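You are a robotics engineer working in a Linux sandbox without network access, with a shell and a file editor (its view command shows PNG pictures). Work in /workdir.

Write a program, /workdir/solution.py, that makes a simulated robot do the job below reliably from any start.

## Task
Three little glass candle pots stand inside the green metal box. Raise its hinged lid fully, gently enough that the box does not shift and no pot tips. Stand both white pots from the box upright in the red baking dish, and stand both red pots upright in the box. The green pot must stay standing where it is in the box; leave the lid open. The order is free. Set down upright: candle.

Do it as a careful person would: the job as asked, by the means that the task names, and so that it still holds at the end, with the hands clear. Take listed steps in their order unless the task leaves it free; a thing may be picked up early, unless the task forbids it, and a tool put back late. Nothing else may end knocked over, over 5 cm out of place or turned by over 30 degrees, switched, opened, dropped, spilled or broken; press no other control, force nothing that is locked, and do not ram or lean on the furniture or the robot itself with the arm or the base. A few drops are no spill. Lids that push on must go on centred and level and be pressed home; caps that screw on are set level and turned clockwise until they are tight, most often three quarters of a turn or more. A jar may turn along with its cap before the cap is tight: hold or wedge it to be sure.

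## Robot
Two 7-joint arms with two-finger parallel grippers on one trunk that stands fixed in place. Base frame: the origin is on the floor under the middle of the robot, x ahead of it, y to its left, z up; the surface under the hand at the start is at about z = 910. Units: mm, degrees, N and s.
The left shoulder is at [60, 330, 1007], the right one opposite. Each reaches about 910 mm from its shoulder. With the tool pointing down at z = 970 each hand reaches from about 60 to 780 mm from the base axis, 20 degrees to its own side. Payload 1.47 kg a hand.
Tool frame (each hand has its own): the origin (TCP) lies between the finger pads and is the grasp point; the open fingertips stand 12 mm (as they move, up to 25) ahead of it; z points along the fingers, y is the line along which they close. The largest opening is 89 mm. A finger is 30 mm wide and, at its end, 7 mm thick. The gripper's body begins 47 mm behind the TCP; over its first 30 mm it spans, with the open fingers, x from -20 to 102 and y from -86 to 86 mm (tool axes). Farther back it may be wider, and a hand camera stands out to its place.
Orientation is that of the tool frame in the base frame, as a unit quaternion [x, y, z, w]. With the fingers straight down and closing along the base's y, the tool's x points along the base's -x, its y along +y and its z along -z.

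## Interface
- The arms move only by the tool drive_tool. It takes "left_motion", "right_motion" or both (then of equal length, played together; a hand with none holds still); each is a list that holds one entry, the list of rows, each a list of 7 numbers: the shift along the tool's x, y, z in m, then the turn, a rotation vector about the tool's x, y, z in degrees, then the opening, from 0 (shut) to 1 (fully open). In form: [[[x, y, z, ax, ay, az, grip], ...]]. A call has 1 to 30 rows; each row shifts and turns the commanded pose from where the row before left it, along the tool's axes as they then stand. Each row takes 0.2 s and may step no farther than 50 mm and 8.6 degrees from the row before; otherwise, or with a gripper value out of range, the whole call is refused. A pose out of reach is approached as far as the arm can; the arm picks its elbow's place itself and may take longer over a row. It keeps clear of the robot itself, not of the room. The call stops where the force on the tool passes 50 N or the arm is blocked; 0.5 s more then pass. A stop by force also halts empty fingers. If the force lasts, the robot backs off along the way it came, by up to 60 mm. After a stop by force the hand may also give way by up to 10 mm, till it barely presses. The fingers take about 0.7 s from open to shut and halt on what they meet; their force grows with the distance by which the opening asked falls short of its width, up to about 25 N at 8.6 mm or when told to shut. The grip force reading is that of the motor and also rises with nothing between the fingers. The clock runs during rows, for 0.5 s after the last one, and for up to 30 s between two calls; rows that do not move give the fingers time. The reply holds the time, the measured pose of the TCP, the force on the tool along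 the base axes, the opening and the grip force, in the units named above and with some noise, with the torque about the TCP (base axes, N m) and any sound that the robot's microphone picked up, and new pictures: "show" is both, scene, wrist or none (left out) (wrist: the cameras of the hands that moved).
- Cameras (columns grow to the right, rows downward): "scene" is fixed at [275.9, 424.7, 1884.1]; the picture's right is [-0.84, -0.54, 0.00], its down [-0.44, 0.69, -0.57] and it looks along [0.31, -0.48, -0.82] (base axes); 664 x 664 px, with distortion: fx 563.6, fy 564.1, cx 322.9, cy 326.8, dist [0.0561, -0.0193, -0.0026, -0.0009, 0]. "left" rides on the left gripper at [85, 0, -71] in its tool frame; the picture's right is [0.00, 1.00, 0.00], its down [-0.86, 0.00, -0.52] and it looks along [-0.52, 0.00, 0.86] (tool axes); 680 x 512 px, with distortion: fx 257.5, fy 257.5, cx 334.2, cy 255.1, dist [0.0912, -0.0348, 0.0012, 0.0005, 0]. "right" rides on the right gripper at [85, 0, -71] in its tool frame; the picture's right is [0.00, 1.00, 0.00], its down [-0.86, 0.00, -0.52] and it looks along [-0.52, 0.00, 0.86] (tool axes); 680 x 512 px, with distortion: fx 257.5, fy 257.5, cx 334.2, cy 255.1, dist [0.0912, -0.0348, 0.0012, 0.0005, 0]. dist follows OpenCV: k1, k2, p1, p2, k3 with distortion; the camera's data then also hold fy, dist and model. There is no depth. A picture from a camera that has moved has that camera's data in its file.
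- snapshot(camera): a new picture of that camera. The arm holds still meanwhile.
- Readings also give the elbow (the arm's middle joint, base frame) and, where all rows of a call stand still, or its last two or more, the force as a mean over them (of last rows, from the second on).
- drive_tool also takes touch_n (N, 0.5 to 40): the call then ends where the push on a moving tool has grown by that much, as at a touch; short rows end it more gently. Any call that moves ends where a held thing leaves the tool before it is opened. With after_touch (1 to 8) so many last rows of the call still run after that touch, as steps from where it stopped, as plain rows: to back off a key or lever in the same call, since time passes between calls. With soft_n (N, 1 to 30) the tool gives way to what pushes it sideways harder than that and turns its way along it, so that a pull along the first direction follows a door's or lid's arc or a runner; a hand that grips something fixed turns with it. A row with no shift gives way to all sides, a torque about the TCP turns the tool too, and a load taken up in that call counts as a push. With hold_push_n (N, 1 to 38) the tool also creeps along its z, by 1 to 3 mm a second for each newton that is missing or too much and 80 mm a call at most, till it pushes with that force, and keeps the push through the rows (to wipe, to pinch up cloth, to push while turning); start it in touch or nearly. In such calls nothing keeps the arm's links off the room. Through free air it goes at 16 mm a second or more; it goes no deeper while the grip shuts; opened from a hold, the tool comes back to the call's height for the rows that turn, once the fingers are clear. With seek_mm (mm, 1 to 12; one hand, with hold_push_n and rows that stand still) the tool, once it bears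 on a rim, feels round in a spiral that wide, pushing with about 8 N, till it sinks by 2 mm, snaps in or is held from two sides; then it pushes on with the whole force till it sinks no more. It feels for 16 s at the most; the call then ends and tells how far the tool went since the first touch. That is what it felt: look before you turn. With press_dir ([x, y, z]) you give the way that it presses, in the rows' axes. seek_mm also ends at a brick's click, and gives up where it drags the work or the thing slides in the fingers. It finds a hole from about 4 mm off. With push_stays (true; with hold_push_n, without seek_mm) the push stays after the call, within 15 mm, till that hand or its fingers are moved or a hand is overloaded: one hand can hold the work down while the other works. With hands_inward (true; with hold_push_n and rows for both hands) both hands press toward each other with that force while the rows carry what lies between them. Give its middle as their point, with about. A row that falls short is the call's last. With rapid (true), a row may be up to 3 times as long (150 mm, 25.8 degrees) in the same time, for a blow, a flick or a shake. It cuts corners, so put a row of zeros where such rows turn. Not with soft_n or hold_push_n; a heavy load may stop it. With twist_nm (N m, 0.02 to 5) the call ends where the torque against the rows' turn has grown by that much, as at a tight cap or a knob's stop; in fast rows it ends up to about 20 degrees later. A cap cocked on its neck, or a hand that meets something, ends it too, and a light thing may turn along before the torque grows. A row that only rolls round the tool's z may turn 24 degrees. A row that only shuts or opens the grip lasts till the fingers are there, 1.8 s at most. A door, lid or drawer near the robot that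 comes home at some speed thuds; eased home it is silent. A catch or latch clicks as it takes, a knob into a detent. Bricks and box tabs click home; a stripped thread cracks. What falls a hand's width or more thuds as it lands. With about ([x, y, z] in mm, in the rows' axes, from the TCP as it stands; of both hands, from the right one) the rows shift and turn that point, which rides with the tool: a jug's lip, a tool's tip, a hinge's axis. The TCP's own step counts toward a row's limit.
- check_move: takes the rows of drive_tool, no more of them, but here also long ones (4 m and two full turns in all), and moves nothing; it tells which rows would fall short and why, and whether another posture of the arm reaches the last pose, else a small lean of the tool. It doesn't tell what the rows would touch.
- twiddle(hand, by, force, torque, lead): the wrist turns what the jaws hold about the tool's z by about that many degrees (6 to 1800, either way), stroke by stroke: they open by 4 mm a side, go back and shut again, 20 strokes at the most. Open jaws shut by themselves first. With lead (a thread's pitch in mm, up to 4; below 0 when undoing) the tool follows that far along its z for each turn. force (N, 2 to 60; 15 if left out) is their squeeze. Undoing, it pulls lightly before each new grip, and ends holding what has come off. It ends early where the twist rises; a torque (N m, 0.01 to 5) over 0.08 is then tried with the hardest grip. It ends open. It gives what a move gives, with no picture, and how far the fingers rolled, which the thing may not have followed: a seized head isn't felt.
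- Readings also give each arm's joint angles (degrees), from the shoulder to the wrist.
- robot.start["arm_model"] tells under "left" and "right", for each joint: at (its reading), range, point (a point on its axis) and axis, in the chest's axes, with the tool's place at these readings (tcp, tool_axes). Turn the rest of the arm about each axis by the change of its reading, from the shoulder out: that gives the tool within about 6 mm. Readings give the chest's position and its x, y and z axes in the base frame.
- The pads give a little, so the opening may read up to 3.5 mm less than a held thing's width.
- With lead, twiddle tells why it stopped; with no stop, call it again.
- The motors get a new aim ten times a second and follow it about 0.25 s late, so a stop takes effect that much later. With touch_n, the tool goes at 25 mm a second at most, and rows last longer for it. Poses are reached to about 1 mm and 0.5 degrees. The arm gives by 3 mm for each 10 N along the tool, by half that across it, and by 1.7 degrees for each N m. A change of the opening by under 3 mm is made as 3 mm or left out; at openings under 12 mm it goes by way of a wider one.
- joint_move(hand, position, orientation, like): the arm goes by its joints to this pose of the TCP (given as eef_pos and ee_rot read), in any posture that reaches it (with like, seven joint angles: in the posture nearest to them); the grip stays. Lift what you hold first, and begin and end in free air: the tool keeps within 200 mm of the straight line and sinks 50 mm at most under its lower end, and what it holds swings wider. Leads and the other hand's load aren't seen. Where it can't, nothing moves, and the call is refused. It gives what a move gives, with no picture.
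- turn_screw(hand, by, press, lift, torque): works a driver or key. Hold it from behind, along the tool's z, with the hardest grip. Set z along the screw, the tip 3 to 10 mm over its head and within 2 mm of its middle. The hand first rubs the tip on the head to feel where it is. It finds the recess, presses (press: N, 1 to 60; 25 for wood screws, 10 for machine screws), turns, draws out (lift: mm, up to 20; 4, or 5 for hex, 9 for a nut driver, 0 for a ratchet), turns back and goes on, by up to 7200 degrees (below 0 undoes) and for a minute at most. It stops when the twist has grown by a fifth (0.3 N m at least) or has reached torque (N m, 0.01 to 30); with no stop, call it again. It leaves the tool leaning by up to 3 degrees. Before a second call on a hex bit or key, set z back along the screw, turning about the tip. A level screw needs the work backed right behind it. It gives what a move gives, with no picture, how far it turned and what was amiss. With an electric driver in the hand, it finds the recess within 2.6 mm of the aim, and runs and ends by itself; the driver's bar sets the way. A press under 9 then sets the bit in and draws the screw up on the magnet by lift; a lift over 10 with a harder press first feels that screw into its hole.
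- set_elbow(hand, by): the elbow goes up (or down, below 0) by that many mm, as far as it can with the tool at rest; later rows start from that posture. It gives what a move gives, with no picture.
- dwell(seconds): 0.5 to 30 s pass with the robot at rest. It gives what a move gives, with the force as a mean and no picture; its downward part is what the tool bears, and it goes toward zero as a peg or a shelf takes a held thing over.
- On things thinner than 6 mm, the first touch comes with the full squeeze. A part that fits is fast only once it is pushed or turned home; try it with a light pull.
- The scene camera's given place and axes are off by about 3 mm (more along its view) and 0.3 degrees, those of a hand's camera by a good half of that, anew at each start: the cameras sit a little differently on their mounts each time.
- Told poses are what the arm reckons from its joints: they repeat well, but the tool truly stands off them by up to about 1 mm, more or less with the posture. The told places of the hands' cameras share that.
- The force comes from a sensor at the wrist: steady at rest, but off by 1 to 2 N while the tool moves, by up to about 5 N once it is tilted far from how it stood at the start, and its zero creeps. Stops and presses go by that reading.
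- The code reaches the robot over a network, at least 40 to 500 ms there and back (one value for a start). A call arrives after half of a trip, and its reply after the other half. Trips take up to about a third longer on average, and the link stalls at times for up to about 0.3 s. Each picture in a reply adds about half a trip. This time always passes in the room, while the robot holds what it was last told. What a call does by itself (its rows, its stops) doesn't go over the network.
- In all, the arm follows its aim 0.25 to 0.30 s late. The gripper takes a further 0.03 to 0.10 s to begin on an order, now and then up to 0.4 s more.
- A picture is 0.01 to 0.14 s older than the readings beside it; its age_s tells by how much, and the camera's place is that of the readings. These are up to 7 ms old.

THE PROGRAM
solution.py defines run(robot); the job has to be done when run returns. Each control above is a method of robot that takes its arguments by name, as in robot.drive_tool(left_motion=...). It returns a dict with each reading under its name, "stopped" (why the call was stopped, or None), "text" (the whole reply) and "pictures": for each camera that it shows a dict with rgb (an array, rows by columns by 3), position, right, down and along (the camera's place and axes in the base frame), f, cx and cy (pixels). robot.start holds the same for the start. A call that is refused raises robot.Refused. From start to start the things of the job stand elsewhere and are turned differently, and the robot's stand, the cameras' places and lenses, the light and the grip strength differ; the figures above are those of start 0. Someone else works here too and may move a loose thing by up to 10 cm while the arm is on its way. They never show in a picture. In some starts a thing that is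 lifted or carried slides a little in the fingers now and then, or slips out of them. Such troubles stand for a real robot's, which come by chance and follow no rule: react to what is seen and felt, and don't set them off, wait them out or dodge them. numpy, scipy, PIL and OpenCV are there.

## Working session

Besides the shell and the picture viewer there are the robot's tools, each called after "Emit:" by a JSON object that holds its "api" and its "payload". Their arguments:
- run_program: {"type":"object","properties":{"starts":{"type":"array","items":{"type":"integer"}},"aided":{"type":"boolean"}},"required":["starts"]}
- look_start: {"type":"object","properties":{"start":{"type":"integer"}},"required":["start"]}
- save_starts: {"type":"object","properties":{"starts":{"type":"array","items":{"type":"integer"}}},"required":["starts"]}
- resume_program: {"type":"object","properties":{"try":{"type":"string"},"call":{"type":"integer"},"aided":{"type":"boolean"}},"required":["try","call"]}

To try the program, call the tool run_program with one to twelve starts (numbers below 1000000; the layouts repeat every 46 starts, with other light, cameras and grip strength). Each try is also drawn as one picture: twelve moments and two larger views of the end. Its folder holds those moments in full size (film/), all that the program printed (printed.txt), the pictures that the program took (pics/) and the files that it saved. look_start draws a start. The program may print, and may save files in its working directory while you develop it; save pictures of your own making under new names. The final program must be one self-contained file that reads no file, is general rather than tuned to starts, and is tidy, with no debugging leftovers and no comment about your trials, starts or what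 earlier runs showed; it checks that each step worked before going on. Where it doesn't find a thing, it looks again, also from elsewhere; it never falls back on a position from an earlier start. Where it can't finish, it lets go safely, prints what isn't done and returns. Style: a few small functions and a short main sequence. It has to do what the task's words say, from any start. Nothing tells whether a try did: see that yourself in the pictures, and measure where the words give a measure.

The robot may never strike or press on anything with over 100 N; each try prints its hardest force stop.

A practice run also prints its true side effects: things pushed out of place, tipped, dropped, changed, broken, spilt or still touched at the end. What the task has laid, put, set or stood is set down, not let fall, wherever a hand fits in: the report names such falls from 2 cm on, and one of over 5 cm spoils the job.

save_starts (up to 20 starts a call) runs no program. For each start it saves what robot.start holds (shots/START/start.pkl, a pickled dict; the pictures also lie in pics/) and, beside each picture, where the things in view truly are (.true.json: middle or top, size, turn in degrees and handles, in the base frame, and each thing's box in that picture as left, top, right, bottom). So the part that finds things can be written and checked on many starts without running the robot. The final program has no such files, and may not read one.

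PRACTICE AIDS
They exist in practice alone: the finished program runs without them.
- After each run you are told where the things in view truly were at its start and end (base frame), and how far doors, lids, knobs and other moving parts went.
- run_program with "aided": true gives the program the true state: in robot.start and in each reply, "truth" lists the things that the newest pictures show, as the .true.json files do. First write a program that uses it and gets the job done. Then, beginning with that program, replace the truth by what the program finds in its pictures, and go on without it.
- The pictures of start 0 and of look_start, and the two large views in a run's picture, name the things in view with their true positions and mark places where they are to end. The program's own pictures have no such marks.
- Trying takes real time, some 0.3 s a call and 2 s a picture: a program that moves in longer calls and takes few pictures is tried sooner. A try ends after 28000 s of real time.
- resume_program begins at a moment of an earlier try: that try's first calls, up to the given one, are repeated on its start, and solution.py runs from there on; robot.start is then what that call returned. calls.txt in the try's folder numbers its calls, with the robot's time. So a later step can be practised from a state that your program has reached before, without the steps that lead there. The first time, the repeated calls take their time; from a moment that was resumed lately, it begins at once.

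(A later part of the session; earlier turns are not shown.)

```bash
cd /workdir; ls; cat mk.sh; wc -l src/* dev/*.py; cat src/1_head.py
```

```text
__pycache__
dev
lay.py
mk.sh
pics
runs
shots
solution.py
src
start0
#!/bin/bash
cd /workdir
case $1 in
 aid) cat src/*.py dev/aid_hook.py dev/log_hook.py > solution.py;;
 log) cat src/*.py dev/log_hook.py > solution.py;;
 final) cat src/*.py > solution.py;;
esac
python -m py_compile solution.py && wc -l solution.py
  139 src/1_head.py
  147 src/2_arm.py
  283 src/3_plan.py
  141 src/4_vision.py
  239 src/6_steps.py
   49 dev/aid_hook.py
   27 dev/cam.py
   18 dev/e1.py
   20 dev/e10.py
   22 dev/e11.py
   46 dev/e12.py
   25 dev/e2.py
   14 dev/e3.py
   13 dev/e4.py
   12 dev/e5.py
   17 dev/e6.py
   23 dev/e7.py
   47 dev/e8.py
   20 dev/e9.py
   21 dev/exp_base.py
   31 dev/kin.py
    9 dev/lm.py
   46 dev/log_hook.py
   27 dev/looks.py
   12 dev/mont.py
   28 dev/offline.py
   16 dev/p1.py
   12 dev/sum.py
   16 dev/t1.py
   17 dev/t2.py
    5 dev/t3.py
   12 dev/t4.py
   18 dev/t5.py
   12 dev/t6.py
    9 dev/t7.py
    9 dev/v1.py
   51 dev/xbase.py
 1653 total
"""Open the green cash box, move its two white pots to the red dish and the two red pots into it.

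Every round surveys the counter afresh and takes the next step that is still due, so a step
that failed or a thing that was moved is met by the round after it.

Units are mm, degrees and N. A pose is [x, y, z, heading, tilt, roll, gap]: the fingers lean by
tilt from straight down toward heading, and with roll 0 the hand's camera is on the upper side.
"""
from dataclasses import dataclass, field, replace
from itertools import product

import cv2
import numpy as np
from scipy.optimize import least_squares, minimize
from scipy.spatial.transform import Rotation

X, Y, Z, HEADING, TILT, ROLL, GAP = range(7)
SIDE = {"left": 1, "right": -1}
UP = np.array([0.0, 0.0, 1.0])
COUNTER, COUNTER_DEPTH = 910.0, 578.0
WIDE = 88.8                         # the hand's largest opening

POT_HEIGHT, POT_TOP, POT_FOOT, POT_WAX = 55.0, 25.0, 19.5, 22.5     # height and radii
GRIP_DEPTH = 20.0                   # of the TCP under a pot's rim
GRIP_OPEN, GRIP_SHUT = 64.0, 36.0
NEAR, LIFT = 50.0, 95.0             # heights over the grip: fingertips clear of the pot, pot clear of the rims

# The box's frame lies under its middle, x toward the hinge. A point of the lid is
# (distance from the hinge toward the lip, height over the lid's lower edge).
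BOX_HALF, BOX_FLOOR, BOX_RIM = (83.0, 123.0), 914.0, 963.0
HINGE_X, HINGE_Z, LID_PROPPED, LID_OPEN = 86.0, 964.0, 20.0, 105.0
LID_TOP, LIP = 28.0, (175.5, 2.0, 37.0)
BOX_WALL = (82.6, 122.4, 955.0)      # x and y of its outer walls at the height where it is held
DISH_HALF, DISH_FLOOR, DISH_RIM = (125.0, 85.0), 915.0, 968.0
SHOVE = 18.0                        # how far the dish may be drawn aside to make room for a finger
FLOOR = {"box": BOX_FLOOR, "dish": DISH_FLOOR, "counter": COUNTER}

# Targets: a place and its spots as (x, y, cost), those on the counter in the box's frame.
GOAL = {"red": ("box", [(x, y, abs(x) / 25 + (abs(y) < 70)) for x in (0, -30, 30) for y in (-74, -20, 20, 74)]),
        "white": ("dish", [(x, y, (abs(abs(x) - 45) + abs(y)) / 15) for x in (-72, -45, 0, 45, 72) for y in (-22, 0, 22)])}
ASIDE = [("counter", [(x, y, 0)]) for x, y in ((10, 250), (-60, 250), (70, 215), (-20, 215), (-130, 250), (-130, 180),
                                               (-160, 100), (-160, 30), (-160, -40), (-230, 180), (-230, 100))]


class Setback(Exception):
    """A step did not go as planned; the next survey shows what is left of it."""


@dataclass(eq=False)
class Pot:
    colour: str
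    foot: np.ndarray
    axis: np.ndarray = field(default_factory=UP.copy)

    @property
    def upright(self):
        return self.axis[Z] > 0.9

    @property
    def turn(self):
        return Rotation.align_vectors(self.axis, UP)[0].as_matrix()


@dataclass
class World:
    box: np.ndarray                 # x, y, yaw
    lid: float
    dish: np.ndarray                # x, y, yaw
    pots: list
    wall: float = 0.0               # up to this x the room is known to be free

    def without(self, *pots):
        return replace(self, pots=[pot for pot in self.pots if pot not in pots])

    def place_of(self, point):
        for name, frame, half in (("box", self.box, BOX_HALF), ("dish", self.dish, DISH_HALF)):
            if np.all(np.abs(to_frame(frame, point)[:2]) < half):
                return name
        return "counter"


# ---------------------------------------------------------------- geometry

def turn_about(axis, degrees):
    cross = np.cross(np.eye(3), axis)
    angle = np.radians(degrees)[..., None, None]
    return np.eye(3) + np.sin(angle) * cross + (1 - np.cos(angle)) * cross @ cross


def tool_axes(pose):
    return (turn_about(UP, pose[..., HEADING]) @ turn_about([0, 1, 0], 180 - pose[..., TILT])
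            @ turn_about(UP, 180 + pose[..., ROLL]))


def to_frame(frame, points):
    return (points - np.array([frame[0], frame[1], 0])) @ turn_about(UP, frame[2])


def from_frame(frame, points):
    return np.asarray(points, float) @ turn_about(UP, frame[2]).T + [frame[0], frame[1], 0]


def lid_point(angle, out, up, side=0.0):
    """A point of the lid in the box's frame, with the lid raised by angle."""
    cos, sin = np.cos(np.radians(angle)), np.sin(np.radians(angle))
    return np.stack(np.broadcast_arrays(HINGE_X - out * cos + up * sin, side,
                                        HINGE_Z + out * sin + up * cos), -1)


def circle(radius, count):
    angle = np.arange(count) * 2 * np.pi / count
    return radius * np.stack([np.cos(angle), np.sin(angle), 0 * angle], -1)


def moved(pose, shift=(0, 0, 0), gap=None):
    pose = np.array(pose, float)
    pose[..., :3] += shift
    if gap is not None:
        pose[..., GAP] = gap
    return pose


def in_steps(keys, step):
    """The poses from the first key on through the others, at most step mm (or step / 5 degrees) apart."""
    keys = np.stack(np.broadcast_arrays(*keys), -2)
    poses = []
    for i in range(keys.shape[-2] - 1):
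        start, change = keys[..., i, :], keys[..., i + 1, :] - keys[..., i, :]
        length = max(np.linalg.norm(change[..., :3], axis=-1).max(), np.abs(change[..., GAP]).max(),
                     5 * np.abs(change[..., HEADING:GAP]).sum(-1).max())
        count = max(1, int(np.ceil(length / step)))
        poses += [start + change * (k + 1) / count for k in range(count)]
    return np.stack(poses, -2)


def finger_reach(gap):
    """How far the fingertips stand ahead of the TCP: they swing on 55 mm links."""
    return np.sqrt(55.0 ** 2 - (gap / 2 - 8.9) ** 2) - 30.0
```

```bash
cd /workdir; cat src/2_arm.py
```

```text
# ---------------------------------------------------------------- the arms

class Arm:
    """One arm: its kinematics, the pose that it was last sent to and its latest readings."""

    def __init__(self, robot, name, readings):
        self.robot, self.name, self.side, self.readings = robot, name, SIDE[name], readings
        model = robot.start["arm_model"][name]
        chest, axes = np.array(readings["chest position"]), np.array(readings["chest axes"])
        self.zero, self.range = np.array(model["at"]), np.array(model["range"])
        self.points, self.tcp = chest + model["point"] @ axes, chest + model["tcp"] @ axes
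        self.axes, self.tool = model["axis"] @ axes, (model["tool_axes"] @ axes).T
        self.shoulder = self.points[1]
        self.post = np.array([440.0, 380.0 * self.side, 1220.0, -18.0 * self.side, 47.0, 0.0, WIDE])
        self.pose = self.aim = self.other = self.free = None
        self.lens_shift = np.zeros(3)

    def read(self, name):
        return np.array(self.readings[f"{self.name}_{name}"], float)

    @property
    def joints(self):
        return self.read("joint angles")

    def measured(self):
        return self.read("eef_pos"), Rotation.from_quat(self.read("ee_rot")).as_matrix()

    def bearing(self, point):
        return np.degrees(np.arctan2(point[Y] - self.shoulder[Y], point[X] - self.shoulder[X]))

    def forward(self, joints):
        """The TCP, the tool's axes and each joint's point and axis, for arrays of joint angles."""
        turn, shift, points, axes = np.eye(3), np.zeros(3), [], []
        for i in range(7):
            point = turn @ self.points[i] + shift
            turn = turn @ turn_about(self.axes[i], joints[..., i] - self.zero[i])
            shift = point - turn @ self.points[i]
            points.append(point + 0 * shift)
            axes.append(turn @ self.axes[i])
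        return turn @ self.tcp + shift, turn @ self.tool, np.stack(points, -2), np.stack(axes, -2)

    def follow(self, joints, poses):
        """The joint angles along paths, moving them as little as can be, and by how much each pose is missed."""
        joints = np.broadcast_to(joints, poses.shape[:-2] + (7,))
        wanted, trace = tool_axes(poses), []
        for i in range(poses.shape[-2]):
            for _ in range(3):
                tcp, tool, points, axes = self.forward(joints)
                error = np.concatenate([(poses[..., i, :3] - tcp) / 300,
                                        np.cross(tool, wanted[..., i, :, :], axis=-2).sum(-1) / 2], -1)
                rates = np.concatenate([np.cross(axes, tcp[..., None, :] - points) / 300, axes], -1)
                square = np.swapaxes(rates, -1, -2) @ rates + 3e-4 * np.eye(6)
                change = (rates @ np.linalg.solve(square, error[..., None]))[..., 0]
                joints = joints + np.degrees(np.clip(change, -0.3, 0.3))
            trace.append(joints)
        trace = np.stack(trace, -2)
        return trace, np.linalg.norm(self.forward(trace)[0] - poses[..., :3], axis=-1)

    def links(self, joints):
        """Middles of balls of 55 mm radius that cover the arm from the elbow to the hand."""
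        tcp, tool, points, axes = self.forward(joints)
        elbow, wrist, flange = points[..., 3, :], points[..., 5, :], points[..., 6, :]
        forearm = axes[..., 4, :] * self.side
        balls = [wrist + forearm * back for back in (0, 70, 140, 210, 280, 340)]
        balls += [flange - tool[..., 2] * back for back in (-10, 40, 90)]
        return np.stack(balls + [elbow], -2)

    def post_joints(self):
        upright = np.array([15.0, -30.0, 0.0, 110.0, 0.0, 60.0, 0.0])
        return self.follow(upright, np.tile(self.post, (12, 1)))[0][-1]

    def take_post(self):
        """Go by the joints, through free air, to where the hand waits and looks."""
        quaternion = Rotation.from_matrix(tool_axes(self.post)).as_quat()
        reply = self.robot.joint_move(hand=self.name, position=self.post[:3].tolist(),
                                      orientation=quaternion.tolist(), like=self.post_joints().tolist())
        self.readings.update(reply)
        self.pose, self.aim = moved(self.post, gap=self.read("finger_gap")), self.measured()
        if np.linalg.norm(self.aim[0] - self.post[:3]) > 10:
            raise Setback(f"the {self.name} hand did not get to its post")
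        self.drive(self.post, rest=2)

    def rows(self, poses):
        """The rows of drive_tool that take the hand through the poses."""
        rows = []
        for pose in poses:
            (place, axes), self.aim = self.aim, (pose[:3], tool_axes(pose))
            turn = Rotation.from_matrix(axes.T @ self.aim[1]).as_rotvec(degrees=True)
            rows.append(np.r_[(pose[:3] - place) @ axes / 1000, turn, min(1, pose[GAP] / WIDE)].tolist())
        return {f"{self.name}_motion": [rows]}

    def nearest(self, poses):
        place, axes = self.measured()
        return np.argmin(np.linalg.norm(poses[:, :3] - place, axis=1)
                         + 200 * np.linalg.norm(tool_axes(poses) - axes, axis=(1, 2)))

    def settle(self, poses, stopped):
        """Note where a call along the poses has left the hand. Tells why it ended early, or None."""
        place, axes = self.measured()
        give = 6 + 0.8 * np.linalg.norm(self.read("ft_force"))
        if not stopped and np.linalg.norm(place - self.aim[0]) < give:
            self.pose = poses[-1]
            return None
        passed = np.vstack([self.pose, poses])
        self.pose, self.aim = np.r_[place, passed[self.nearest(passed), 3:]], (place, axes)
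        return stopped or "fell short"

    def drive(self, *keys, step=40.0, rest=0, **options):
        """Move through the key poses and stand still for rest rows. Tells why it stopped early, or None."""
        poses = in_steps([self.pose, *keys] + [keys[-1]] * rest, step)
        for part in np.array_split(poses, -(-len(poses) // 30)):
            self.readings.update(self.robot.drive_tool(**self.rows(part), **options))
            stopped = self.settle(part, self.readings["stopped"])
            if stopped:
                return stopped
        return None

    def move(self, *keys, **options):
        stopped = self.drive(*keys, **options)
        if stopped:
            raise Setback(f"the {self.name} hand's move ended early: {stopped}")

    def home_in(self, *keys, **options):
        """Move through free air, then make good what the readings show to be missing."""
        self.move(*keys, rest=2, **options)
        self.aim = self.measured()
        self.move(self.pose, rest=2)

    def reach_in(self, keys):
        """Go in along a way that should be free, and note the force reading of the unloaded hand."""
        self.move(*keys[1:], step=5, touch_n=4, rest=2)
        self.free = self.read("ft_force")

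    def back_out(self, keys, step=10.0):
        """Go back along a way in, from wherever on it the hand stands."""
        poses = in_steps([keys[0], *keys], step)
        self.drive(*poses[max(self.nearest(poses) - 1, 0)::-1], rest=2)


def move_both(arms, ends, rows=1):
    """Move both hands at once by a short way, then stand still to feel the forces."""
    paths = [np.vstack([np.linspace(arm.pose, end, rows + 1)[1:], end, end]) for arm, end in zip(arms, ends)]
    readings = arms[0].readings
    readings.update(arms[0].robot.drive_tool(**arms[0].rows(paths[0]), **arms[1].rows(paths[1])))
    if any([arm.settle(path, readings["stopped"]) for arm, path in zip(arms, paths)]):
        raise Setback(f"a move of both hands ended early: {readings['stopped']}")
```

```bash
cd /workdir; cat src/3_plan.py
```

```text
# ---------------------------------------------------------------- clearance and routes

def hand_points(gap):
    """Points on the hand in the tool's frame for arrays of openings, and the room that each needs."""
    half, tip = gap / 2, finger_reach(gap)
    knee = 86 - 0.36 * (WIDE - gap)
    finger = [(half + out, tip - back) for out, back in
              ((0, 0), (7, 0), (0, 13), (13, 12), (0, 26), (13, 24), (0, 38), (14, 34), (21, 44))]
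    finger += [((half + 21 + knee) / 2, (tip - 94) / 2), (knee, -52), (knee - 5, -75)]
    points = [(x, s * y, z) for y, z in finger for x in (-15, 0, 15) for s in (-1, 1)]
    room = [2.0] * len(points)
    body = list(product((-25, 25), (-50, -25, 0, 25, 50), (-47,)))
    body += product((-32, 32), (-52, -26, 0, 26, 52), (-68, -100, -130))
    body += product((-58,), (-28, 0, 28), (-80, -100, -120))
    body += [(x, y, z) for x, z in ((97, -66), (110, -88), (76, -77), (55, -100), (-45, -80)) for y in (-14, 14)]
    points += body
    room += [8.0] * len(body)
    return np.stack([np.stack(np.broadcast_arrays(*point, gap)[:3], -1) for point in points], -2), np.array(room)


def off_block(offset, half, corner=0.0):
    """Signed distance from a block, or from a rectangle, with rounded corners."""
    over = np.abs(offset) - half + corner
    return np.linalg.norm(np.maximum(over, 0), axis=-1) + np.minimum(over.max(-1), 0) - corner


def off_tray(local, half, corner, rim, taper, wall):
    height = local[..., 2] - rim
    across = off_block(local[..., :2], half, corner) + wall / 2 - taper * np.minimum(height, 0)
    return np.hypot(np.maximum(np.abs(across) - wall / 2, 0), np.maximum(height, 0))


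def off_lid(local, angle):
    offset = local - lid_point(angle, 0, 0)
    along, normal = lid_point(angle, 1, 0) - lid_point(angle, 0, 0), lid_point(angle, 0, 1) - lid_point(angle, 0, 0)
    inside = np.stack([offset @ along - 88, offset[..., 1], offset @ normal - 14], -1)
    return np.minimum(off_block(inside, (89, 124, 14)), off_block(inside - (0, 0, 22), (5, 55, 8)))


def off_pot(points, pot):
    offset = points - pot.foot
    height = offset @ pot.axis
    radius = np.linalg.norm(offset - height[..., None] * pot.axis, axis=-1)
    return off_block(np.stack([radius, height - 30], -1), (POT_TOP, 30))


def off_things(world, points):
    """Distance from the things on the counter and from the back wall, with its sill and blinds."""
    local = to_frame(world.dish, points)
    ear = np.abs(local - (0, 0, DISH_RIM - 3)) - (DISH_HALF[0] + 12, 0, 0)
    distances = [off_tray(local, DISH_HALF, 30, DISH_RIM, 0.2, 12), off_block(ear, (13, 35, 3))]
    for proud, height in ((0, COUNTER), (20, 1128), (52, 1165)):
        distances.append(np.hypot(np.maximum(world.wall - proud - points[..., X], 0),
                                  np.maximum(height - points[..., Z], 0)))
    if world.lid is not None:
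        local = to_frame(world.box, points)
        distances += [off_tray(local, BOX_HALF, 8, BOX_RIM, 0.13, 6), off_lid(local, world.lid)]
    return np.min(distances + [off_pot(points, pot) for pot in world.pots], 0)


def rate(arm, world, joints, poses, load=None):
    """Costs of paths (inf if they touch something or overtax the arm) and the joint angles at their ends.

    load holds points on a carried pot, from the TCP in the tool's axes."""
    trace, miss = arm.follow(joints, poses)
    axes = np.swapaxes(tool_axes(poses), -1, -2)
    local, needs = hand_points(poses[..., GAP])
    hand, links = local @ axes + poses[..., None, :3], arm.links(trace)
    room = np.minimum((np.minimum(off_things(world, hand), hand[..., 2] - COUNTER - 4) - needs).min(-1),
                      np.minimum(off_things(world, links), links[..., 2] - COUNTER).min(-1) - 70)
    if load is not None:
        room = np.minimum(room, off_things(world, load @ axes + poses[..., None, :3]).min(-1) - 3)
    rival = np.vstack([arm.other.links(arm.other.joints), arm.other.read("eef_pos")])
    own = np.concatenate([links, poses[..., None, :3]], -2)
    room = np.minimum(room, np.linalg.norm(own[..., None, :] - rival, axis=-1).min((-1, -2)) - 155).min(-1)

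    slack = np.minimum(trace - arm.range[:, 0], arm.range[:, 1] - trace).min((-1, -2))
    bend, wrist = trace[..., 3].min(-1), np.abs(trace[..., 5]).min(-1)
    swing = np.abs(np.diff(trace, axis=-2, prepend=trace[..., :1, :])).max((-1, -2))
    fine = (room > 0) & (miss.max(-1) < 1) & (slack > 12) & (bend > 33) & (swing < 22)
    cost = (np.maximum(14 - room, 0) ** 2 / 20 + np.maximum(55 - bend, 0) / 8 + np.maximum(25 - wrist, 0) / 10
            + np.maximum(40 - slack, 0) / 10)
    return np.where(fine, cost, np.inf), trace[..., -1, :]


def route(arm, world, joints, start, end, load=None):
    """Key poses of the best free way from start to end and the joint angles there, or None."""
    ways = []
    for nearer, level in product((np.inf, min(start[X], end[X]), world.box[0] - 50, world.box[0] - 170),
                                 (0, 1090, 1160)):
        bends = np.array([start, end])
        bends[:, X], bends[:, Z] = np.minimum(bends[:, X], nearer), np.maximum(bends[:, Z], level)
        ways.append([start, *bends, end])
    ways = np.array(ways)
    cost, ends = rate(arm, world, joints, in_steps(np.swapaxes(ways, 0, 1), 25), load)
    cost = cost + np.linalg.norm(np.diff(ways[..., :3], axis=1), axis=-1).sum(1) / 100
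    best = cost.argmin()
    return (list(ways[best, 1:]), ends[best]) if np.isfinite(cost[best]) else None


def travel(arm, world, end, load=None):
    way = route(arm, world, arm.joints, arm.pose, end, load)
    if way is None:
        raise Setback(f"no free way for the {arm.name} hand")
    arm.move(*way[0], step=40 if load is None else 22)


def rate_from_post(arm, world, keys, step, load=None):
    """Costs of paths that the arm would begin in the posture it gets on coming from its post."""
    joints = arm.follow(arm.post_joints(), in_steps([arm.post, keys[0]], 70))[0][..., -1, :]
    return rate(arm, world, joints, in_steps([keys[0], *keys], step), load)[0]


# ---------------------------------------------------------------- planning a pot's move

def grips(arm, pot, tilt):
    """Poses to grip a pot with the fingers leaning by tilt from its axis."""
    place = pot.foot + (POT_HEIGHT - GRIP_DEPTH + max(abs(tilt) - 54, 0) / 2) * pot.axis
    bearing = arm.bearing(place)
    if pot.upright:
        return np.array([[*place, bearing + turn, tilt, 0, GRIP_OPEN] for turn in range(-90, 91, 10)])
    toward = np.sign(tilt) * pot.axis
    turn = (np.degrees(np.arctan2(toward[Y], toward[X])) - bearing + 180) % 360 - 180
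    lean = tilt - np.sign(tilt) * np.degrees(np.arccos(pot.axis[Z]))
    return np.array([[*(place + 7 * UP + side * np.cross(UP, toward)), bearing + turn, lean, 0, GRIP_OPEN]
                     for side in (0, -4, 4)])


def descents(arm, pot, tilt):
    """Ways to come down on a pot, each as three poses: hovering, just over the pot, at the grip."""
    poses = grips(arm, pot, tilt)
    return np.vstack([np.stack([moved(poses, (-short, 0, LIFT)), moved(poses, NEAR * UP), poses], 1)
                      for short in (0, 45)])


def pot_points(pot):
    return pot.foot + np.vstack([circle(radius, 12) + height * UP for radius, height in
                                 ((POT_FOOT, 0), (22.5, 28), (POT_TOP, POT_HEIGHT))]) @ pot.turn.T


def load_of(arm, tilt):
    """Points on a held pot in the tool's frame."""
    pot = Pot("", np.zeros(3))
    grip = grips(arm, pot, tilt)[0]
    return (pot_points(pot) - grip[:3]) @ tool_axes(grip)


def rank_descents(arm, world, spots, tilt, load=None):
    """(cost, descent) for any of the spots, which are given as (cost, pot), best first."""
    ways = np.vstack([descents(arm, pot, tilt) for _, pot in spots])
    cost = np.repeat([cost for cost, _ in spots], len(ways) // len(spots))
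    cost = cost + [abs(grip[HEADING] - arm.bearing(grip)) / 45 + (grip[X] - over[X]) / 60 for over, _, grip in ways]
    cost = cost + rate_from_post(arm, world, list(np.swapaxes(ways, 0, 1)), 20, load)
    return [(cost[i], ways[i]) for i in np.argsort(cost) if np.isfinite(cost[i])]


def free_spots(world, target):
    """(cost, pot) for those spots of a target, a place with spots in its frame, where a pot can stand."""
    place, spots = target
    feet = [from_frame(world.dish if place == "dish" else world.box, (x, y, FLOOR[place])) for x, y, _ in spots]
    return [(cost, Pot("", foot)) for (_, _, cost), foot in zip(spots, feet)
            if world.place_of(foot) == place and foot[X] > world.wall - COUNTER_DEPTH + 55
            and off_things(world, pot_points(Pot("", foot))).min() > (25 if place == "counter" else 9)]


def plan_carry(arms, world, pot, target):
    """The arguments of carry for the best way to take a pot to a target, or None."""
    rest = world.without(pot)
    spots, plans = free_spots(rest, target), []
    tilts = (22, 30, 14, 38, 6, 46, 54) if pot.upright else (54, -38, 62, -30, 46, -46, 68)
    for arm in sorted(arms, key=lambda arm: -arm.side * (pot.foot + spots[0][1].foot)[Y]) if spots else ():
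        options = []
        for rank, tilt in enumerate(tilts):
            if options and min(option[0] for option in options) < 3.5 + rank / 2:
                break
            takes = rank_descents(arm, rest, [(0, pot)], tilt)
            puts = rank_descents(arm, rest, spots, tilt, load_of(arm, tilt)) if takes else []
            options += [(take[0] + put[0] + rank / 3, tilt, take[1], put[1]) for take, put in product(takes[:2], puts[:3])]
        for cost, tilt, take, put in sorted(options, key=lambda option: option[0])[:10]:
            way = route(arm, world, arm.post_joints(), arm.post, take[0])
            if way and route(arm, rest, way[1], take[0], put[0], load_of(arm, tilt)):
                plans.append((cost, (arm, world, pot, tilt, take, target)))
                break
        if plans and plans[0][0] < 6:
            break
    return min(plans, key=lambda plan: plan[0])[1] if plans else None


# ---------------------------------------------------------------- planning the lid's raising

def finger_pose(box, arm, point, heading, pitch, roll, finger, edge=15.0, depth=0.0, gap=WIDE):
    """The pose with a point of the box on an edge of the inner (1) or outer (-1) finger, depth from its tip.

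    The point, the heading and the roll are those for the left hand, and are mirrored for the right one."""
    pose = np.array([0, 0, 0, box[2] + arm.side * heading, 90 - pitch, arm.side * roll, gap])
    touch = [edge, finger * arm.side * gap / 2, finger_reach(gap) - depth]
    pose[:3] = from_frame(box, np.multiply(point, (1, arm.side, 1))) - tool_axes(pose) @ touch
    return pose


def prier_path(box, arm, pitch):
    """Key poses to get round a front corner, to undo the catch and to prop the lid up.

    The outer finger bears on the side wall while the inner one rises under the end of the lip."""
    def straddle(point, finger, rise, lag, depth=0.0):
        roll = -np.arcsin(rise / WIDE / np.cos(np.radians(pitch)))
        heading = np.arctan(np.tan(roll) * np.sin(np.radians(pitch))) - np.arcsin(lag / np.sqrt(WIDE ** 2 - rise ** 2))
        return finger_pose(box, arm, point, np.degrees(heading), pitch, np.degrees(roll), finger, depth=depth)

    wall = np.array([16 - BOX_WALL[X], BOX_WALL[Y], BOX_WALL[Z]])
    come = [straddle(wall + off, -1, 0, 16) for off in ((-25, 7, 100), (-25, 7, 6), (-6, 6, 0))]
    pry = [straddle(wall, -1, rise, lag) for rise, lag in ((0, 16), (13, 16), (21, 12.5))]
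    prop = [straddle(lid_point(angle, *LIP), 1, rise, lag, 9 - angle / 7)
            for angle, rise, lag in ((4.5, 14, 6), (6.5, 5, 1), (11, 4, 0), (15.5, 4, 0), (LID_PROPPED, 4, 0))]
    return come, pry, prop


def holder_path(box, arm, along, heading, pitch):
    """Key poses to bring a fingertip down beside the box's side wall."""
    return [finger_pose(box, arm, (along, BOX_WALL[Y] + off, BOX_WALL[Z] + up), heading, pitch, -90, -1, -15)
            for off, up in ((30, 100), (7, 22), (4.5, 2))]


def lifter_path(box, arm, heading, first_pitch, last_pitch, last_angle):
    """Key poses to get a finger under the propped lid, to swing the lid up and to leave.

    The fingers close loosely round the lid's edge on the way, so the upper one holds it back when it tips over."""
    def at(angle, out, depth, gap, up=0.0):
        pitch = np.interp(angle, (LID_PROPPED, 45, 90), (first_pitch, max(first_pitch, 42), last_pitch))
        return finger_pose(box, arm, lid_point(angle, out, up, 100), heading, pitch, -90, -1, depth=depth, gap=gap)

    come = [at(LID_PROPPED, 168, depth, WIDE, -9) for depth in (-30, 25)]
    swing = [at(*key) for key in (
        (LID_PROPPED, 168, 25, WIDE), (27, 168, 24, WIDE), (34, 168, 23, WIDE), (41, 168, 22, WIDE), (48, 168, 22, 84),
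        (54, 167, 22, 74), (60, 166, 23, 60), (66, 166, 27, 44), (72, 166, 29, 34), (78, 165, 28, 34),
        (84, 163, 26, 34), (90, 161, 24, 36), (95, 159, 22, 38), (100, 157, 20, 40)) if key[0] <= last_angle]
    loose = moved(swing[-1], gap=70)
    return come, swing, [loose, moved(loose, -70 * tool_axes(loose)[:, 2])]


def best_path(arm, worlds, path, settings, cost):
    """(cost, setting) for the best path, among those that the function path makes of the settings."""
    settings = list(product(*settings))
    keys = list(np.swapaxes([path(worlds[0].box, arm, *setting) for setting in settings], 0, 1))
    costs = np.mean([rate_from_post(arm, world, keys, 25) for world in worlds], 0) + [cost(*s) for s in settings]
    return costs.min(), settings[costs.argmin()]


def plan_lid(arms, world):
    """(cost, arguments of raise_lid) for the best way to raise the lid."""
    def whole(path):
        return lambda *setting: sum(path(*setting), [])

    options, ajar, boxless = [], replace(world, lid=2.0), replace(world, lid=None)
    for prier in arms:
        pry = best_path(prier, [boxless], whole(prier_path), [(25, 30, 36, 42, 48)], lambda pitch: abs(pitch - 28) / 4)
        hold = best_path(prier.other, [ajar, boxless], holder_path, [(-58, -30), (-88, -72, -55, -35), (44, 52, 58, 62)],
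                         lambda along, heading, pitch: (along + 58) / 20 + abs(heading + 55) / 40 + abs(pitch - 52) / 8)
        for angle in (100, 95, 90):
            lift = best_path(prier.other, [boxless], whole(lifter_path), [(-6, -16, -26), (25, 34, 43), (34, 40, 46, 52), [angle]],
                             lambda heading, first, last, angle: -heading / 8 + first / 8 - last / 6 + 105 - angle)
            if np.isfinite(lift[0]):
                break
        options.append((pry[0] + hold[0] + lift[0], (prier, world, pry[1], hold[1], lift[1])))
    return min(options, key=lambda option: option[0])


def plan_shove(arms, world):
    """The arguments of shove_dish, if that would make room to raise the lid."""
    away = turn_about(UP, world.box[2])[:, Y] * np.sign(world.dish[Y] - world.box[Y])
    axes = turn_about(UP, world.dish[2])
    i = np.abs(away @ axes).argmax()
    outward = axes[:, i] * np.sign(away @ axes[:, i])
    if np.isinf(plan_lid(arms, replace(world, dish=world.dish + SHOVE * outward))[0]):
        return None
    inside = from_frame(world.dish, DISH_RIM * UP) + (DISH_HALF[i] - 50) * outward
    for arm in sorted(arms, key=lambda arm: -arm.side * inside[Y]):
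        pose = np.r_[inside, arm.bearing(inside), 22, 0, 0]
        keys = [moved(pose, LIFT * UP), pose]
        if np.isfinite(rate_from_post(arm, world, keys, 20)):
            return arm, world, keys + [moved(pose, (30 + SHOVE) * outward)]
    return None
```

```bash
cd /workdir; cat src/4_vision.py
```

```text
# ---------------------------------------------------------------- pictures

class View:
    """A hand camera's picture without its distortion, with maps of its colours and of where the hand is not."""

    def __init__(self, picture, place, axes, holding=False):
        self.axes = np.array([picture["right"], picture["down"], picture["along"]], float)
        self.eye = np.array(picture["position"], float)
        self.lens = np.array([[picture["f"], 0, picture["cx"]], [0, picture.get("fy", picture["f"]), picture["cy"]], [0, 0, 1]])
        rgb = cv2.GaussianBlur(np.asarray(picture["rgb"], np.float32), (0, 0), 0.6)
        self.shape = rgb.shape[:2]
        lookup = cv2.initUndistortRectifyMap(self.lens, np.array(picture.get("dist", np.zeros(5))), None, self.lens,
                                             self.shape[::-1], cv2.CV_32FC1)
        rgb = cv2.remap(rgb, *lookup, cv2.INTER_LINEAR)
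        low = rgb.min(-1)
        self.rgb = rgb * 200 / np.median(rgb[low > np.percentile(low, 80)], axis=0)
        red, green, blue = np.moveaxis(self.rgb, -1, 0)
        self.low = self.rgb.min(-1)
        self.red = np.clip((red - green - 1.5 * np.maximum(green - blue, 0)) / (red + 25) / 0.5, 0, 1)
        self.green = np.clip((green - np.maximum(red, blue) - 2) / (green + 15) / 0.3, 0, 1)
        self.tinted = np.maximum(self.red, self.green)
        hand = [np.array(list(product((-20, 34), (-60, 60), (-60, -47))))]
        hand += [np.vstack([circle(34, 12) + back * UP for back in (-32, 40)])] * holding
        black = cv2.dilate(cv2.erode(np.uint8((self.rgb.max(-1) < 70) & (self.tinted < 0.4)), np.ones((5, 5))), np.ones((8, 8)))
        self.clear = (1 - self.paint([part @ axes.T + place for part in hand])) * (1 - black)

    def project(self, points):
        local = (points - self.eye) @ self.axes.T
        return local @ self.lens[:2].T / np.maximum(local[..., 2:], 1)

    def sample(self, image, points):
        """The image's values where a table of points is seen, 0 outside it."""
        return cv2.remap(np.float32(image), np.float32(self.project(points)), None, cv2.INTER_LINEAR)

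    def paint(self, parts):
        """The share of each pixel that is covered by convex parts, each given by points on it."""
        mask = np.zeros(self.shape, np.uint8)
        for points in parts:
            corners = np.int32(16 * np.clip(self.project(points), -3000, 3000))
            cv2.fillConvexPoly(mask, cv2.convexHull(corners), 255, cv2.LINE_AA, 4)
        return mask * np.float32(1 / 255)


def grid(xs, ys, z):
    return np.stack(np.broadcast_arrays(xs[:, None], ys, z), -1)


def rounded(half, corner, z):
    arc = circle(corner, 16) @ turn_about(UP, 11.25)
    return arc + np.sign(arc) * (half[X] - corner, half[Y] - corner, 0) + z * UP


def box_parts(x, y, yaw, lid):
    tray = np.vstack([rounded((76.5, 117), 8, COUNTER), rounded((83.5, 124), 8, BOX_RIM)])
    edge = np.vstack([rounded((83.5, 124), 8, 0), rounded((82, 122.5), 9, 22), rounded((78, 118.5), 9, LID_TOP)])
    return [from_frame((x, y, yaw), part) for part in (tray, lid_point(lid, HINGE_X - edge[:, X], edge[:, Z], edge[:, Y]))]


def dish_parts(x, y, yaw):
    parts = rounded(DISH_HALF, 30, DISH_RIM), rounded((150, 34), 3, DISH_RIM), np.vstack(
        [rounded(DISH_HALF, 30, DISH_RIM), rounded((112, 72), 25, COUNTER)])
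    return [from_frame((x, y, yaw), part) for part in parts]


def fit_shape(views, maps, parts, guesses, steps, sure=None):
    """The numbers for which the parts best cover a colour, and the share of them that shows it.

    Only the first sure parts lose by covering something else."""
    gains = [(2 * image - 1) * view.clear for view, image in zip(views, maps)]
    gains = [(np.maximum(gain, 0), np.maximum(-gain, 0)) for gain in gains]

    def tally(numbers):
        shape, totals = parts(*numbers), np.zeros(2)
        for view, (good, bad) in zip(views, gains):
            mask = view.paint(shape)
            totals += np.vdot(mask, good), np.vdot(view.paint(shape[:sure]) if sure else mask, bad)
        return totals

    def loss(numbers):
        return tally(numbers) @ (-1, 1)

    best = np.array(min(guesses, key=loss), float)
    for scale in (1, 0.2):
        simplex = best + scale * np.vstack([0 * best, np.diag(steps)])
        best = minimize(loss, best, method="Nelder-Mead", options=dict(initial_simplex=simplex, xatol=0.3, fatol=np.inf)).x
    good, bad = tally(best)
    return best, good / (good + bad + 300)


def find_wall(views):
    """The back wall's x, from the counter's front edge, where the dark floor ends."""
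    x = np.arange(220.0, 620.0, 2.0)
    strips = [view.sample(view.low * view.clear, grid(x, view.eye[Y] + np.arange(-350, 350, 5), COUNTER)) for view in views]
    level = np.percentile(np.hstack(strips), 80, axis=1)
    return x[np.cumsum(level - 0.55 * np.median(level[x > 520])).argmin()] + COUNTER_DEPTH


def find_box(views):
    guesses = product(range(450, 850, 60), range(-300, 350, 60), [0], (0, LID_OPEN))
    return fit_shape(views, [view.green for view in views], box_parts, guesses, (30, 30, 8, 5))


def find_dish(views):
    guesses = product(range(400, 850, 60), range(-460, 150, 60), (0, 60, 120))
    return fit_shape(views, [view.red for view in views], dish_parts, guesses, (30, 30, 25), sure=2)


def fit_top(view, middle):
    """The middle and the radius of a pale disc that lies level near a point, and the share of its edge that fits."""
    rays, radii = circle(1, 48), np.arange(15.0, 33.0, 0.5)
    for _ in range(2):
        points = middle + rays[:, None] * radii[:, None]
        drop = -np.diff(view.sample(view.low, points), axis=1)
        clear = view.sample(view.clear, points)[:, :-8].min(1) > 0.9
        edge = (middle + rays * (radii[drop.argmax(1), None] + 0.25))[clear, :2]
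        if len(edge) < 16:
            return middle, 0.0, 0.0
        fit = least_squares(lambda c: np.linalg.norm(edge - c[:2], axis=1) - c[2], [*middle[:2], 23.5], loss="cauchy")
        middle = np.r_[fit.x[:2], middle[Z]]
    return middle, fit.x[2], np.mean(np.abs(fit.fun) < 1.5)


def find_tops(view, xs, ys, z=BOX_FLOOR + POT_HEIGHT - 1):
    """(score, middle, radius) of the pale discs with a coloured surround, on a grid of 2 mm."""
    points = grid(xs, ys, z)
    clear, tinted = view.sample(view.clear, points), np.minimum(1.7 * view.sample(view.tinted, points), 1)
    radius = np.hypot(*np.ogrid[-28:29:2, -28:29:2])
    disc, ring = np.float32(radius < 18), np.float32(np.abs(radius - 26) < 1.5)

    def mean(image, kernel):
        return cv2.filter2D(image * clear, -1, kernel / kernel.sum(), borderType=cv2.BORDER_CONSTANT)

    pale = np.clip(view.sample(view.low, points) / 70, 0, 1) * (1 - tinted)
    score = mean(cv2.dilate(tinted, np.ones((5, 5))), ring) * np.clip(mean(4 * pale - 3, disc), 0, 1)
    tops = []
    for i, j in zip(*np.nonzero((score > 0.3) & (score == cv2.dilate(score, np.ones((21, 21)))))):
        middle, size, fits = fit_top(view, points[i, j])
        tops.append((score[i, j], fits, middle, size))
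    return tops
```

```bash
cd /workdir; cat src/6_steps.py
```

```text
# ---------------------------------------------------------------- the steps

def go_home(arm, world):
    """Back to the post, and into the posture that the plans start from."""
    if np.allclose(arm.pose, arm.post):
        return
    way = route(arm, world, arm.joints, arm.pose, arm.post)
    if way is None or arm.drive(*way[0], rest=2):
        arm.drive(moved(arm.pose, (-30, 0, 70)), step=10, touch_n=10)
    if not np.allclose(arm.pose, arm.post) or np.abs(arm.joints - arm.post_joints()).max() > 15:
        arm.take_post()


def shove_dish(arm, world, keys):
    travel(arm, world, keys[0])
    try:
        arm.move(keys[1], step=6, touch_n=6, rest=2)
        arm.move(keys[2], step=3, touch_n=25)
    finally:
        arm.back_out(keys)


def feel_front(arm, box):
    """Creep ahead until the inner finger meets the box's front wall, then ease off it."""
    free, ahead = arm.read("ft_force"), turn_about(UP, box[2])[:, X]
    for _ in range(12):
        arm.move(moved(arm.pose, ahead), rest=2)
        if (free - arm.read("ft_force")) @ ahead > 1.1:
            touched = arm.measured()[0] @ ahead
            arm.move(moved(arm.pose, -1.7 * ahead), rest=2)
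            return touched
    raise Setback("the finger did not find the front of the box")


def press_sides(arms, box, free, push):
    """Step both hands toward that push on the box's side walls. Tells the weaker one's push."""
    def pushes():
        return (free - [arm.read("ft_force") for arm in arms]) @ axes

    axes = turn_about(UP, box[2])
    steps = 0.35 * ([(0, -arm.side * push, -push / 8) for arm in arms] - pushes())
    move_both(arms, [moved(arm.pose, axes @ np.clip(step, -3, 3)) for arm, step in zip(arms, steps)])
    return min(-arm.side * force[Y] for arm, force in zip(arms, pushes()))


def undo_catch(arms, box, pry):
    """Hold the box down between both hands, as the catch would lift it whole, and ease the lip up.

    Tells where the box stands, going by the touches."""
    lifter, (ahead, across, _) = arms[0], turn_about(UP, box[2]).T
    front = feel_front(lifter, box)
    free = np.array([arm.read("ft_force") for arm in arms])
    if not any(press_sides(arms, box, free, 2.6) > 1.1 for _ in range(16)):
        raise Setback("the fingers did not find the sides of the box")
    touching = [arm.pose for arm in arms]
    box = box + ahead * (front - pry[0][:3] @ ahead) + across * ((lifter.measured()[0] - pry[0][:3]) @ across)
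    try:
        for push in (6, 10, 14, 18, 22, 22):
            press_sides(arms, box, free, push)
        for before, after in zip(pry, pry[1:]):
            move_both(arms, [lifter.pose + after - before, arms[1].pose], rows=8)
    finally:
        move_both(arms, [touching[0] + pry[-1] - pry[0], touching[1]], rows=8)
    return box


def bears_lid(arm, keys, **options):
    """Move through the keys; tells whether the lid's weight came onto the finger."""
    arm.move(*keys, rest=2, **options)
    return 0.7 < arm.free[Z] - arm.read("ft_force")[Z] < 4.2


def raise_lid(prier, world, pry_setting, hold_setting, lift_setting):
    """One hand undoes the catch and props the lid while the other holds the box, and then swings the lid up."""
    lifter = prier.other
    travel(prier, world, np.array([world.box[X] - 85, world.box[Y], 1090, 0, 31, 0, WIDE]))
    look_at_box(prier, world)
    come, pry, _ = prier_path(world.box, prier, *pry_setting)
    ways = {lifter: holder_path(world.box, lifter, *hold_setting), prier: come}
    travel(prier, world, come[0])
    travel(lifter, world, ways[lifter][0])
    try:
        for arm in (prier, lifter):
            arm.home_in(ways[arm][0])
            check_box(arm, world)
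            arm.reach_in(ways[arm])
        world.box = undo_catch([prier, lifter], world.box, pry)
        come, pry, prop = prier_path(world.box, prier, *pry_setting)
        ways[prier] = come + pry + prop
        lifter.back_out(ways[lifter])
        if not bears_lid(prier, prop, step=4):
            raise Setback("the catch did not come undone")
        come, swing, leave = lifter_path(world.box, lifter, *lift_setting)
        travel(lifter, replace(world, lid=LID_PROPPED), come[0])
        ways[lifter] = come + swing
        lifter.home_in(come[0])
        lifter.reach_in(come)
        if not bears_lid(lifter, swing[:2], step=4):
            raise Setback("the second hand did not take the lid over")
        lifter.move(*swing[2:], step=7, rest=2)
    except Setback:
        for arm, way in ways.items():
            arm.back_out(way, step=5)
        raise
    world.lid = LID_OPEN
    lifter.move(leave[0], step=4, rest=4)
    lifter.move(leave[1], step=15)


def holds_pot(arm):
    return arm.pose[GAP] < 40 < arm.read("finger_gap") < 54


def take_up(arm, world, pot, descent):
    """Come down on a pot, looking at it from each pose on the way, grip it and lift it."""
    travel(arm, world, descent[0])
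    try:
        for stage in range(3):
            arm.move(descent[stage], step=6, touch_n=5, rest=2)
            shift = look_at_pot(arm, pot, descent[stage]) - pot.foot
            if np.linalg.norm(shift) > (12, 12, 6)[stage]:
                raise Setback(f"the {pot.colour} pot is not where it was")
            descent, pot.foot, arm.aim = moved(descent, shift), pot.foot + shift, arm.measured()
            arm.move(descent[stage], rest=1)
        arm.move(moved(arm.pose, gap=GRIP_SHUT), step=6, rest=3)
        if not holds_pot(arm):
            raise Setback(f"the fingers missed the {pot.colour} pot")
    except Setback:
        arm.drive(moved(arm.pose, gap=GRIP_OPEN), step=6, rest=2)
        arm.back_out(descent)
        raise
    world.pots.remove(pot)
    arm.move(*moved(descent[1::-1], gap=GRIP_SHUT), step=10, rest=2)


def set_down(arm, world, target, tilt):
    """Carry the held pot over a free spot, lower it until it stands, and let go."""
    place, load, spots = target[0], load_of(arm, tilt), free_spots(world, target)
    ways = (moved(way, gap=GRIP_SHUT) for _, way in (rank_descents(arm, world, spots, tilt, load)[:10] if spots else ()))
    way = next((way for way in ways if route(arm, world, arm.joints, arm.pose, way[0], load)), None)
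    if way is None:
        raise Setback(f"no free spot for the pot ({place})")
    travel(arm, world, way[0], load)
    try:
        for stage in range(2):
            arm.move(way[stage], step=6, touch_n=5, rest=2)
            if not holds_pot(arm):
                raise Setback("the pot slipped out of the fingers")
            shift = look_at_place(arm, world, place, way[2])
            if np.linalg.norm(shift) > 10:
                raise Setback(f"the {place} is not where it was")
            way = moved(way, shift)
        arm.drive(moved(way[2], -8 * UP), step=2, touch_n=3)
        look_at_place(arm, world, place, way[2])
        arm.move(moved(arm.pose, gap=GRIP_OPEN), step=6, rest=2)
    finally:
        arm.back_out(moved(way, gap=arm.pose[GAP]))


def carry(arm, world, pot, tilt, descent, target):
    take_up(arm, world, pot, descent)
    for target in [target] * 3 + ASIDE + list(GOAL.values()):
        try:
            return set_down(arm, world, target, tilt)
        except Setback as setback:
            if not holds_pot(arm):
                raise
            print(setback)


def due(world):
    return [pot for pot in world.pots
            if pot.colour in GOAL and not (pot.upright and world.place_of(pot.foot) == GOAL[pot.colour][0])]


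def hinders_lid(arms, world, pot):
    def cost(pots):
        return plan_lid(arms, replace(world, pots=pots))[0]

    return (off_lid(to_frame(world.box, pot_points(pot)), LID_OPEN).min() < 20
            or any(cost(others + [pot]) > cost(others) + 4 for others in ([], world.without(pot).pots)))


def is_handy(arms, world, pot):
    """Whether a pot leaves room to raise the lid, and can be taken straight to its goal once there is room."""
    if world.lid < LID_OPEN and hinders_lid(arms, world, pot):
        return False
    later = replace(world, lid=LID_OPEN).without(*due(world))
    return plan_carry(arms, later, pot, GOAL[pot.colour]) is not None


def plan_aside(arms, world, pot):
    """The arguments of carry to stand a pot on the counter where it is handy, or None."""
    rest = world.without(pot)
    for target in ASIDE:
        for _, spot in free_spots(rest, target):
            plan = plan_carry(arms, world, pot, target)
            if plan and is_handy(arms, rest, replace(spot, colour=pot.colour)):
                return plan
    return None


def next_step(arms, world):
    """The function and the arguments of the step to take now."""
    shut, bare = world.lid < LID_OPEN, replace(world, pots=[])
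    if shut and np.isinf(plan_lid(arms, bare)[0]):
        return shove_dish, plan_shove(arms, bare)
    for pot in sorted(due(world), key=lambda pot: (pot.colour != "white", -pot.foot[X])):
        plan = None if shut else plan_carry(arms, world, pot, GOAL[pot.colour])
        if not plan and not is_handy(arms, world, pot):
            plan = plan_aside(arms, world, pot)
        if plan:
            return carry, plan
    cost, plan = plan_lid(arms, world) if shut else (np.inf, None)
    return raise_lid, plan if np.isfinite(cost) else None


def run(robot):
    readings = dict(robot.start)
    arms = [Arm(robot, name, readings) for name in SIDE]
    arms[0].other, arms[1].other = arms[1], arms[0]
    for arm in arms:
        arm.take_post()
    for _ in range(12):
        world = survey(arms)
        if world.lid == LID_OPEN and not due(world):
            return
        step, arguments = next_step(arms, world)
        if arguments is None:
            print("stuck")
            return
        try:
            step(*arguments)
        except Setback as setback:
            print(setback)
        for arm in (arguments[0].other, arguments[0]):
            go_home(arm, world)
```

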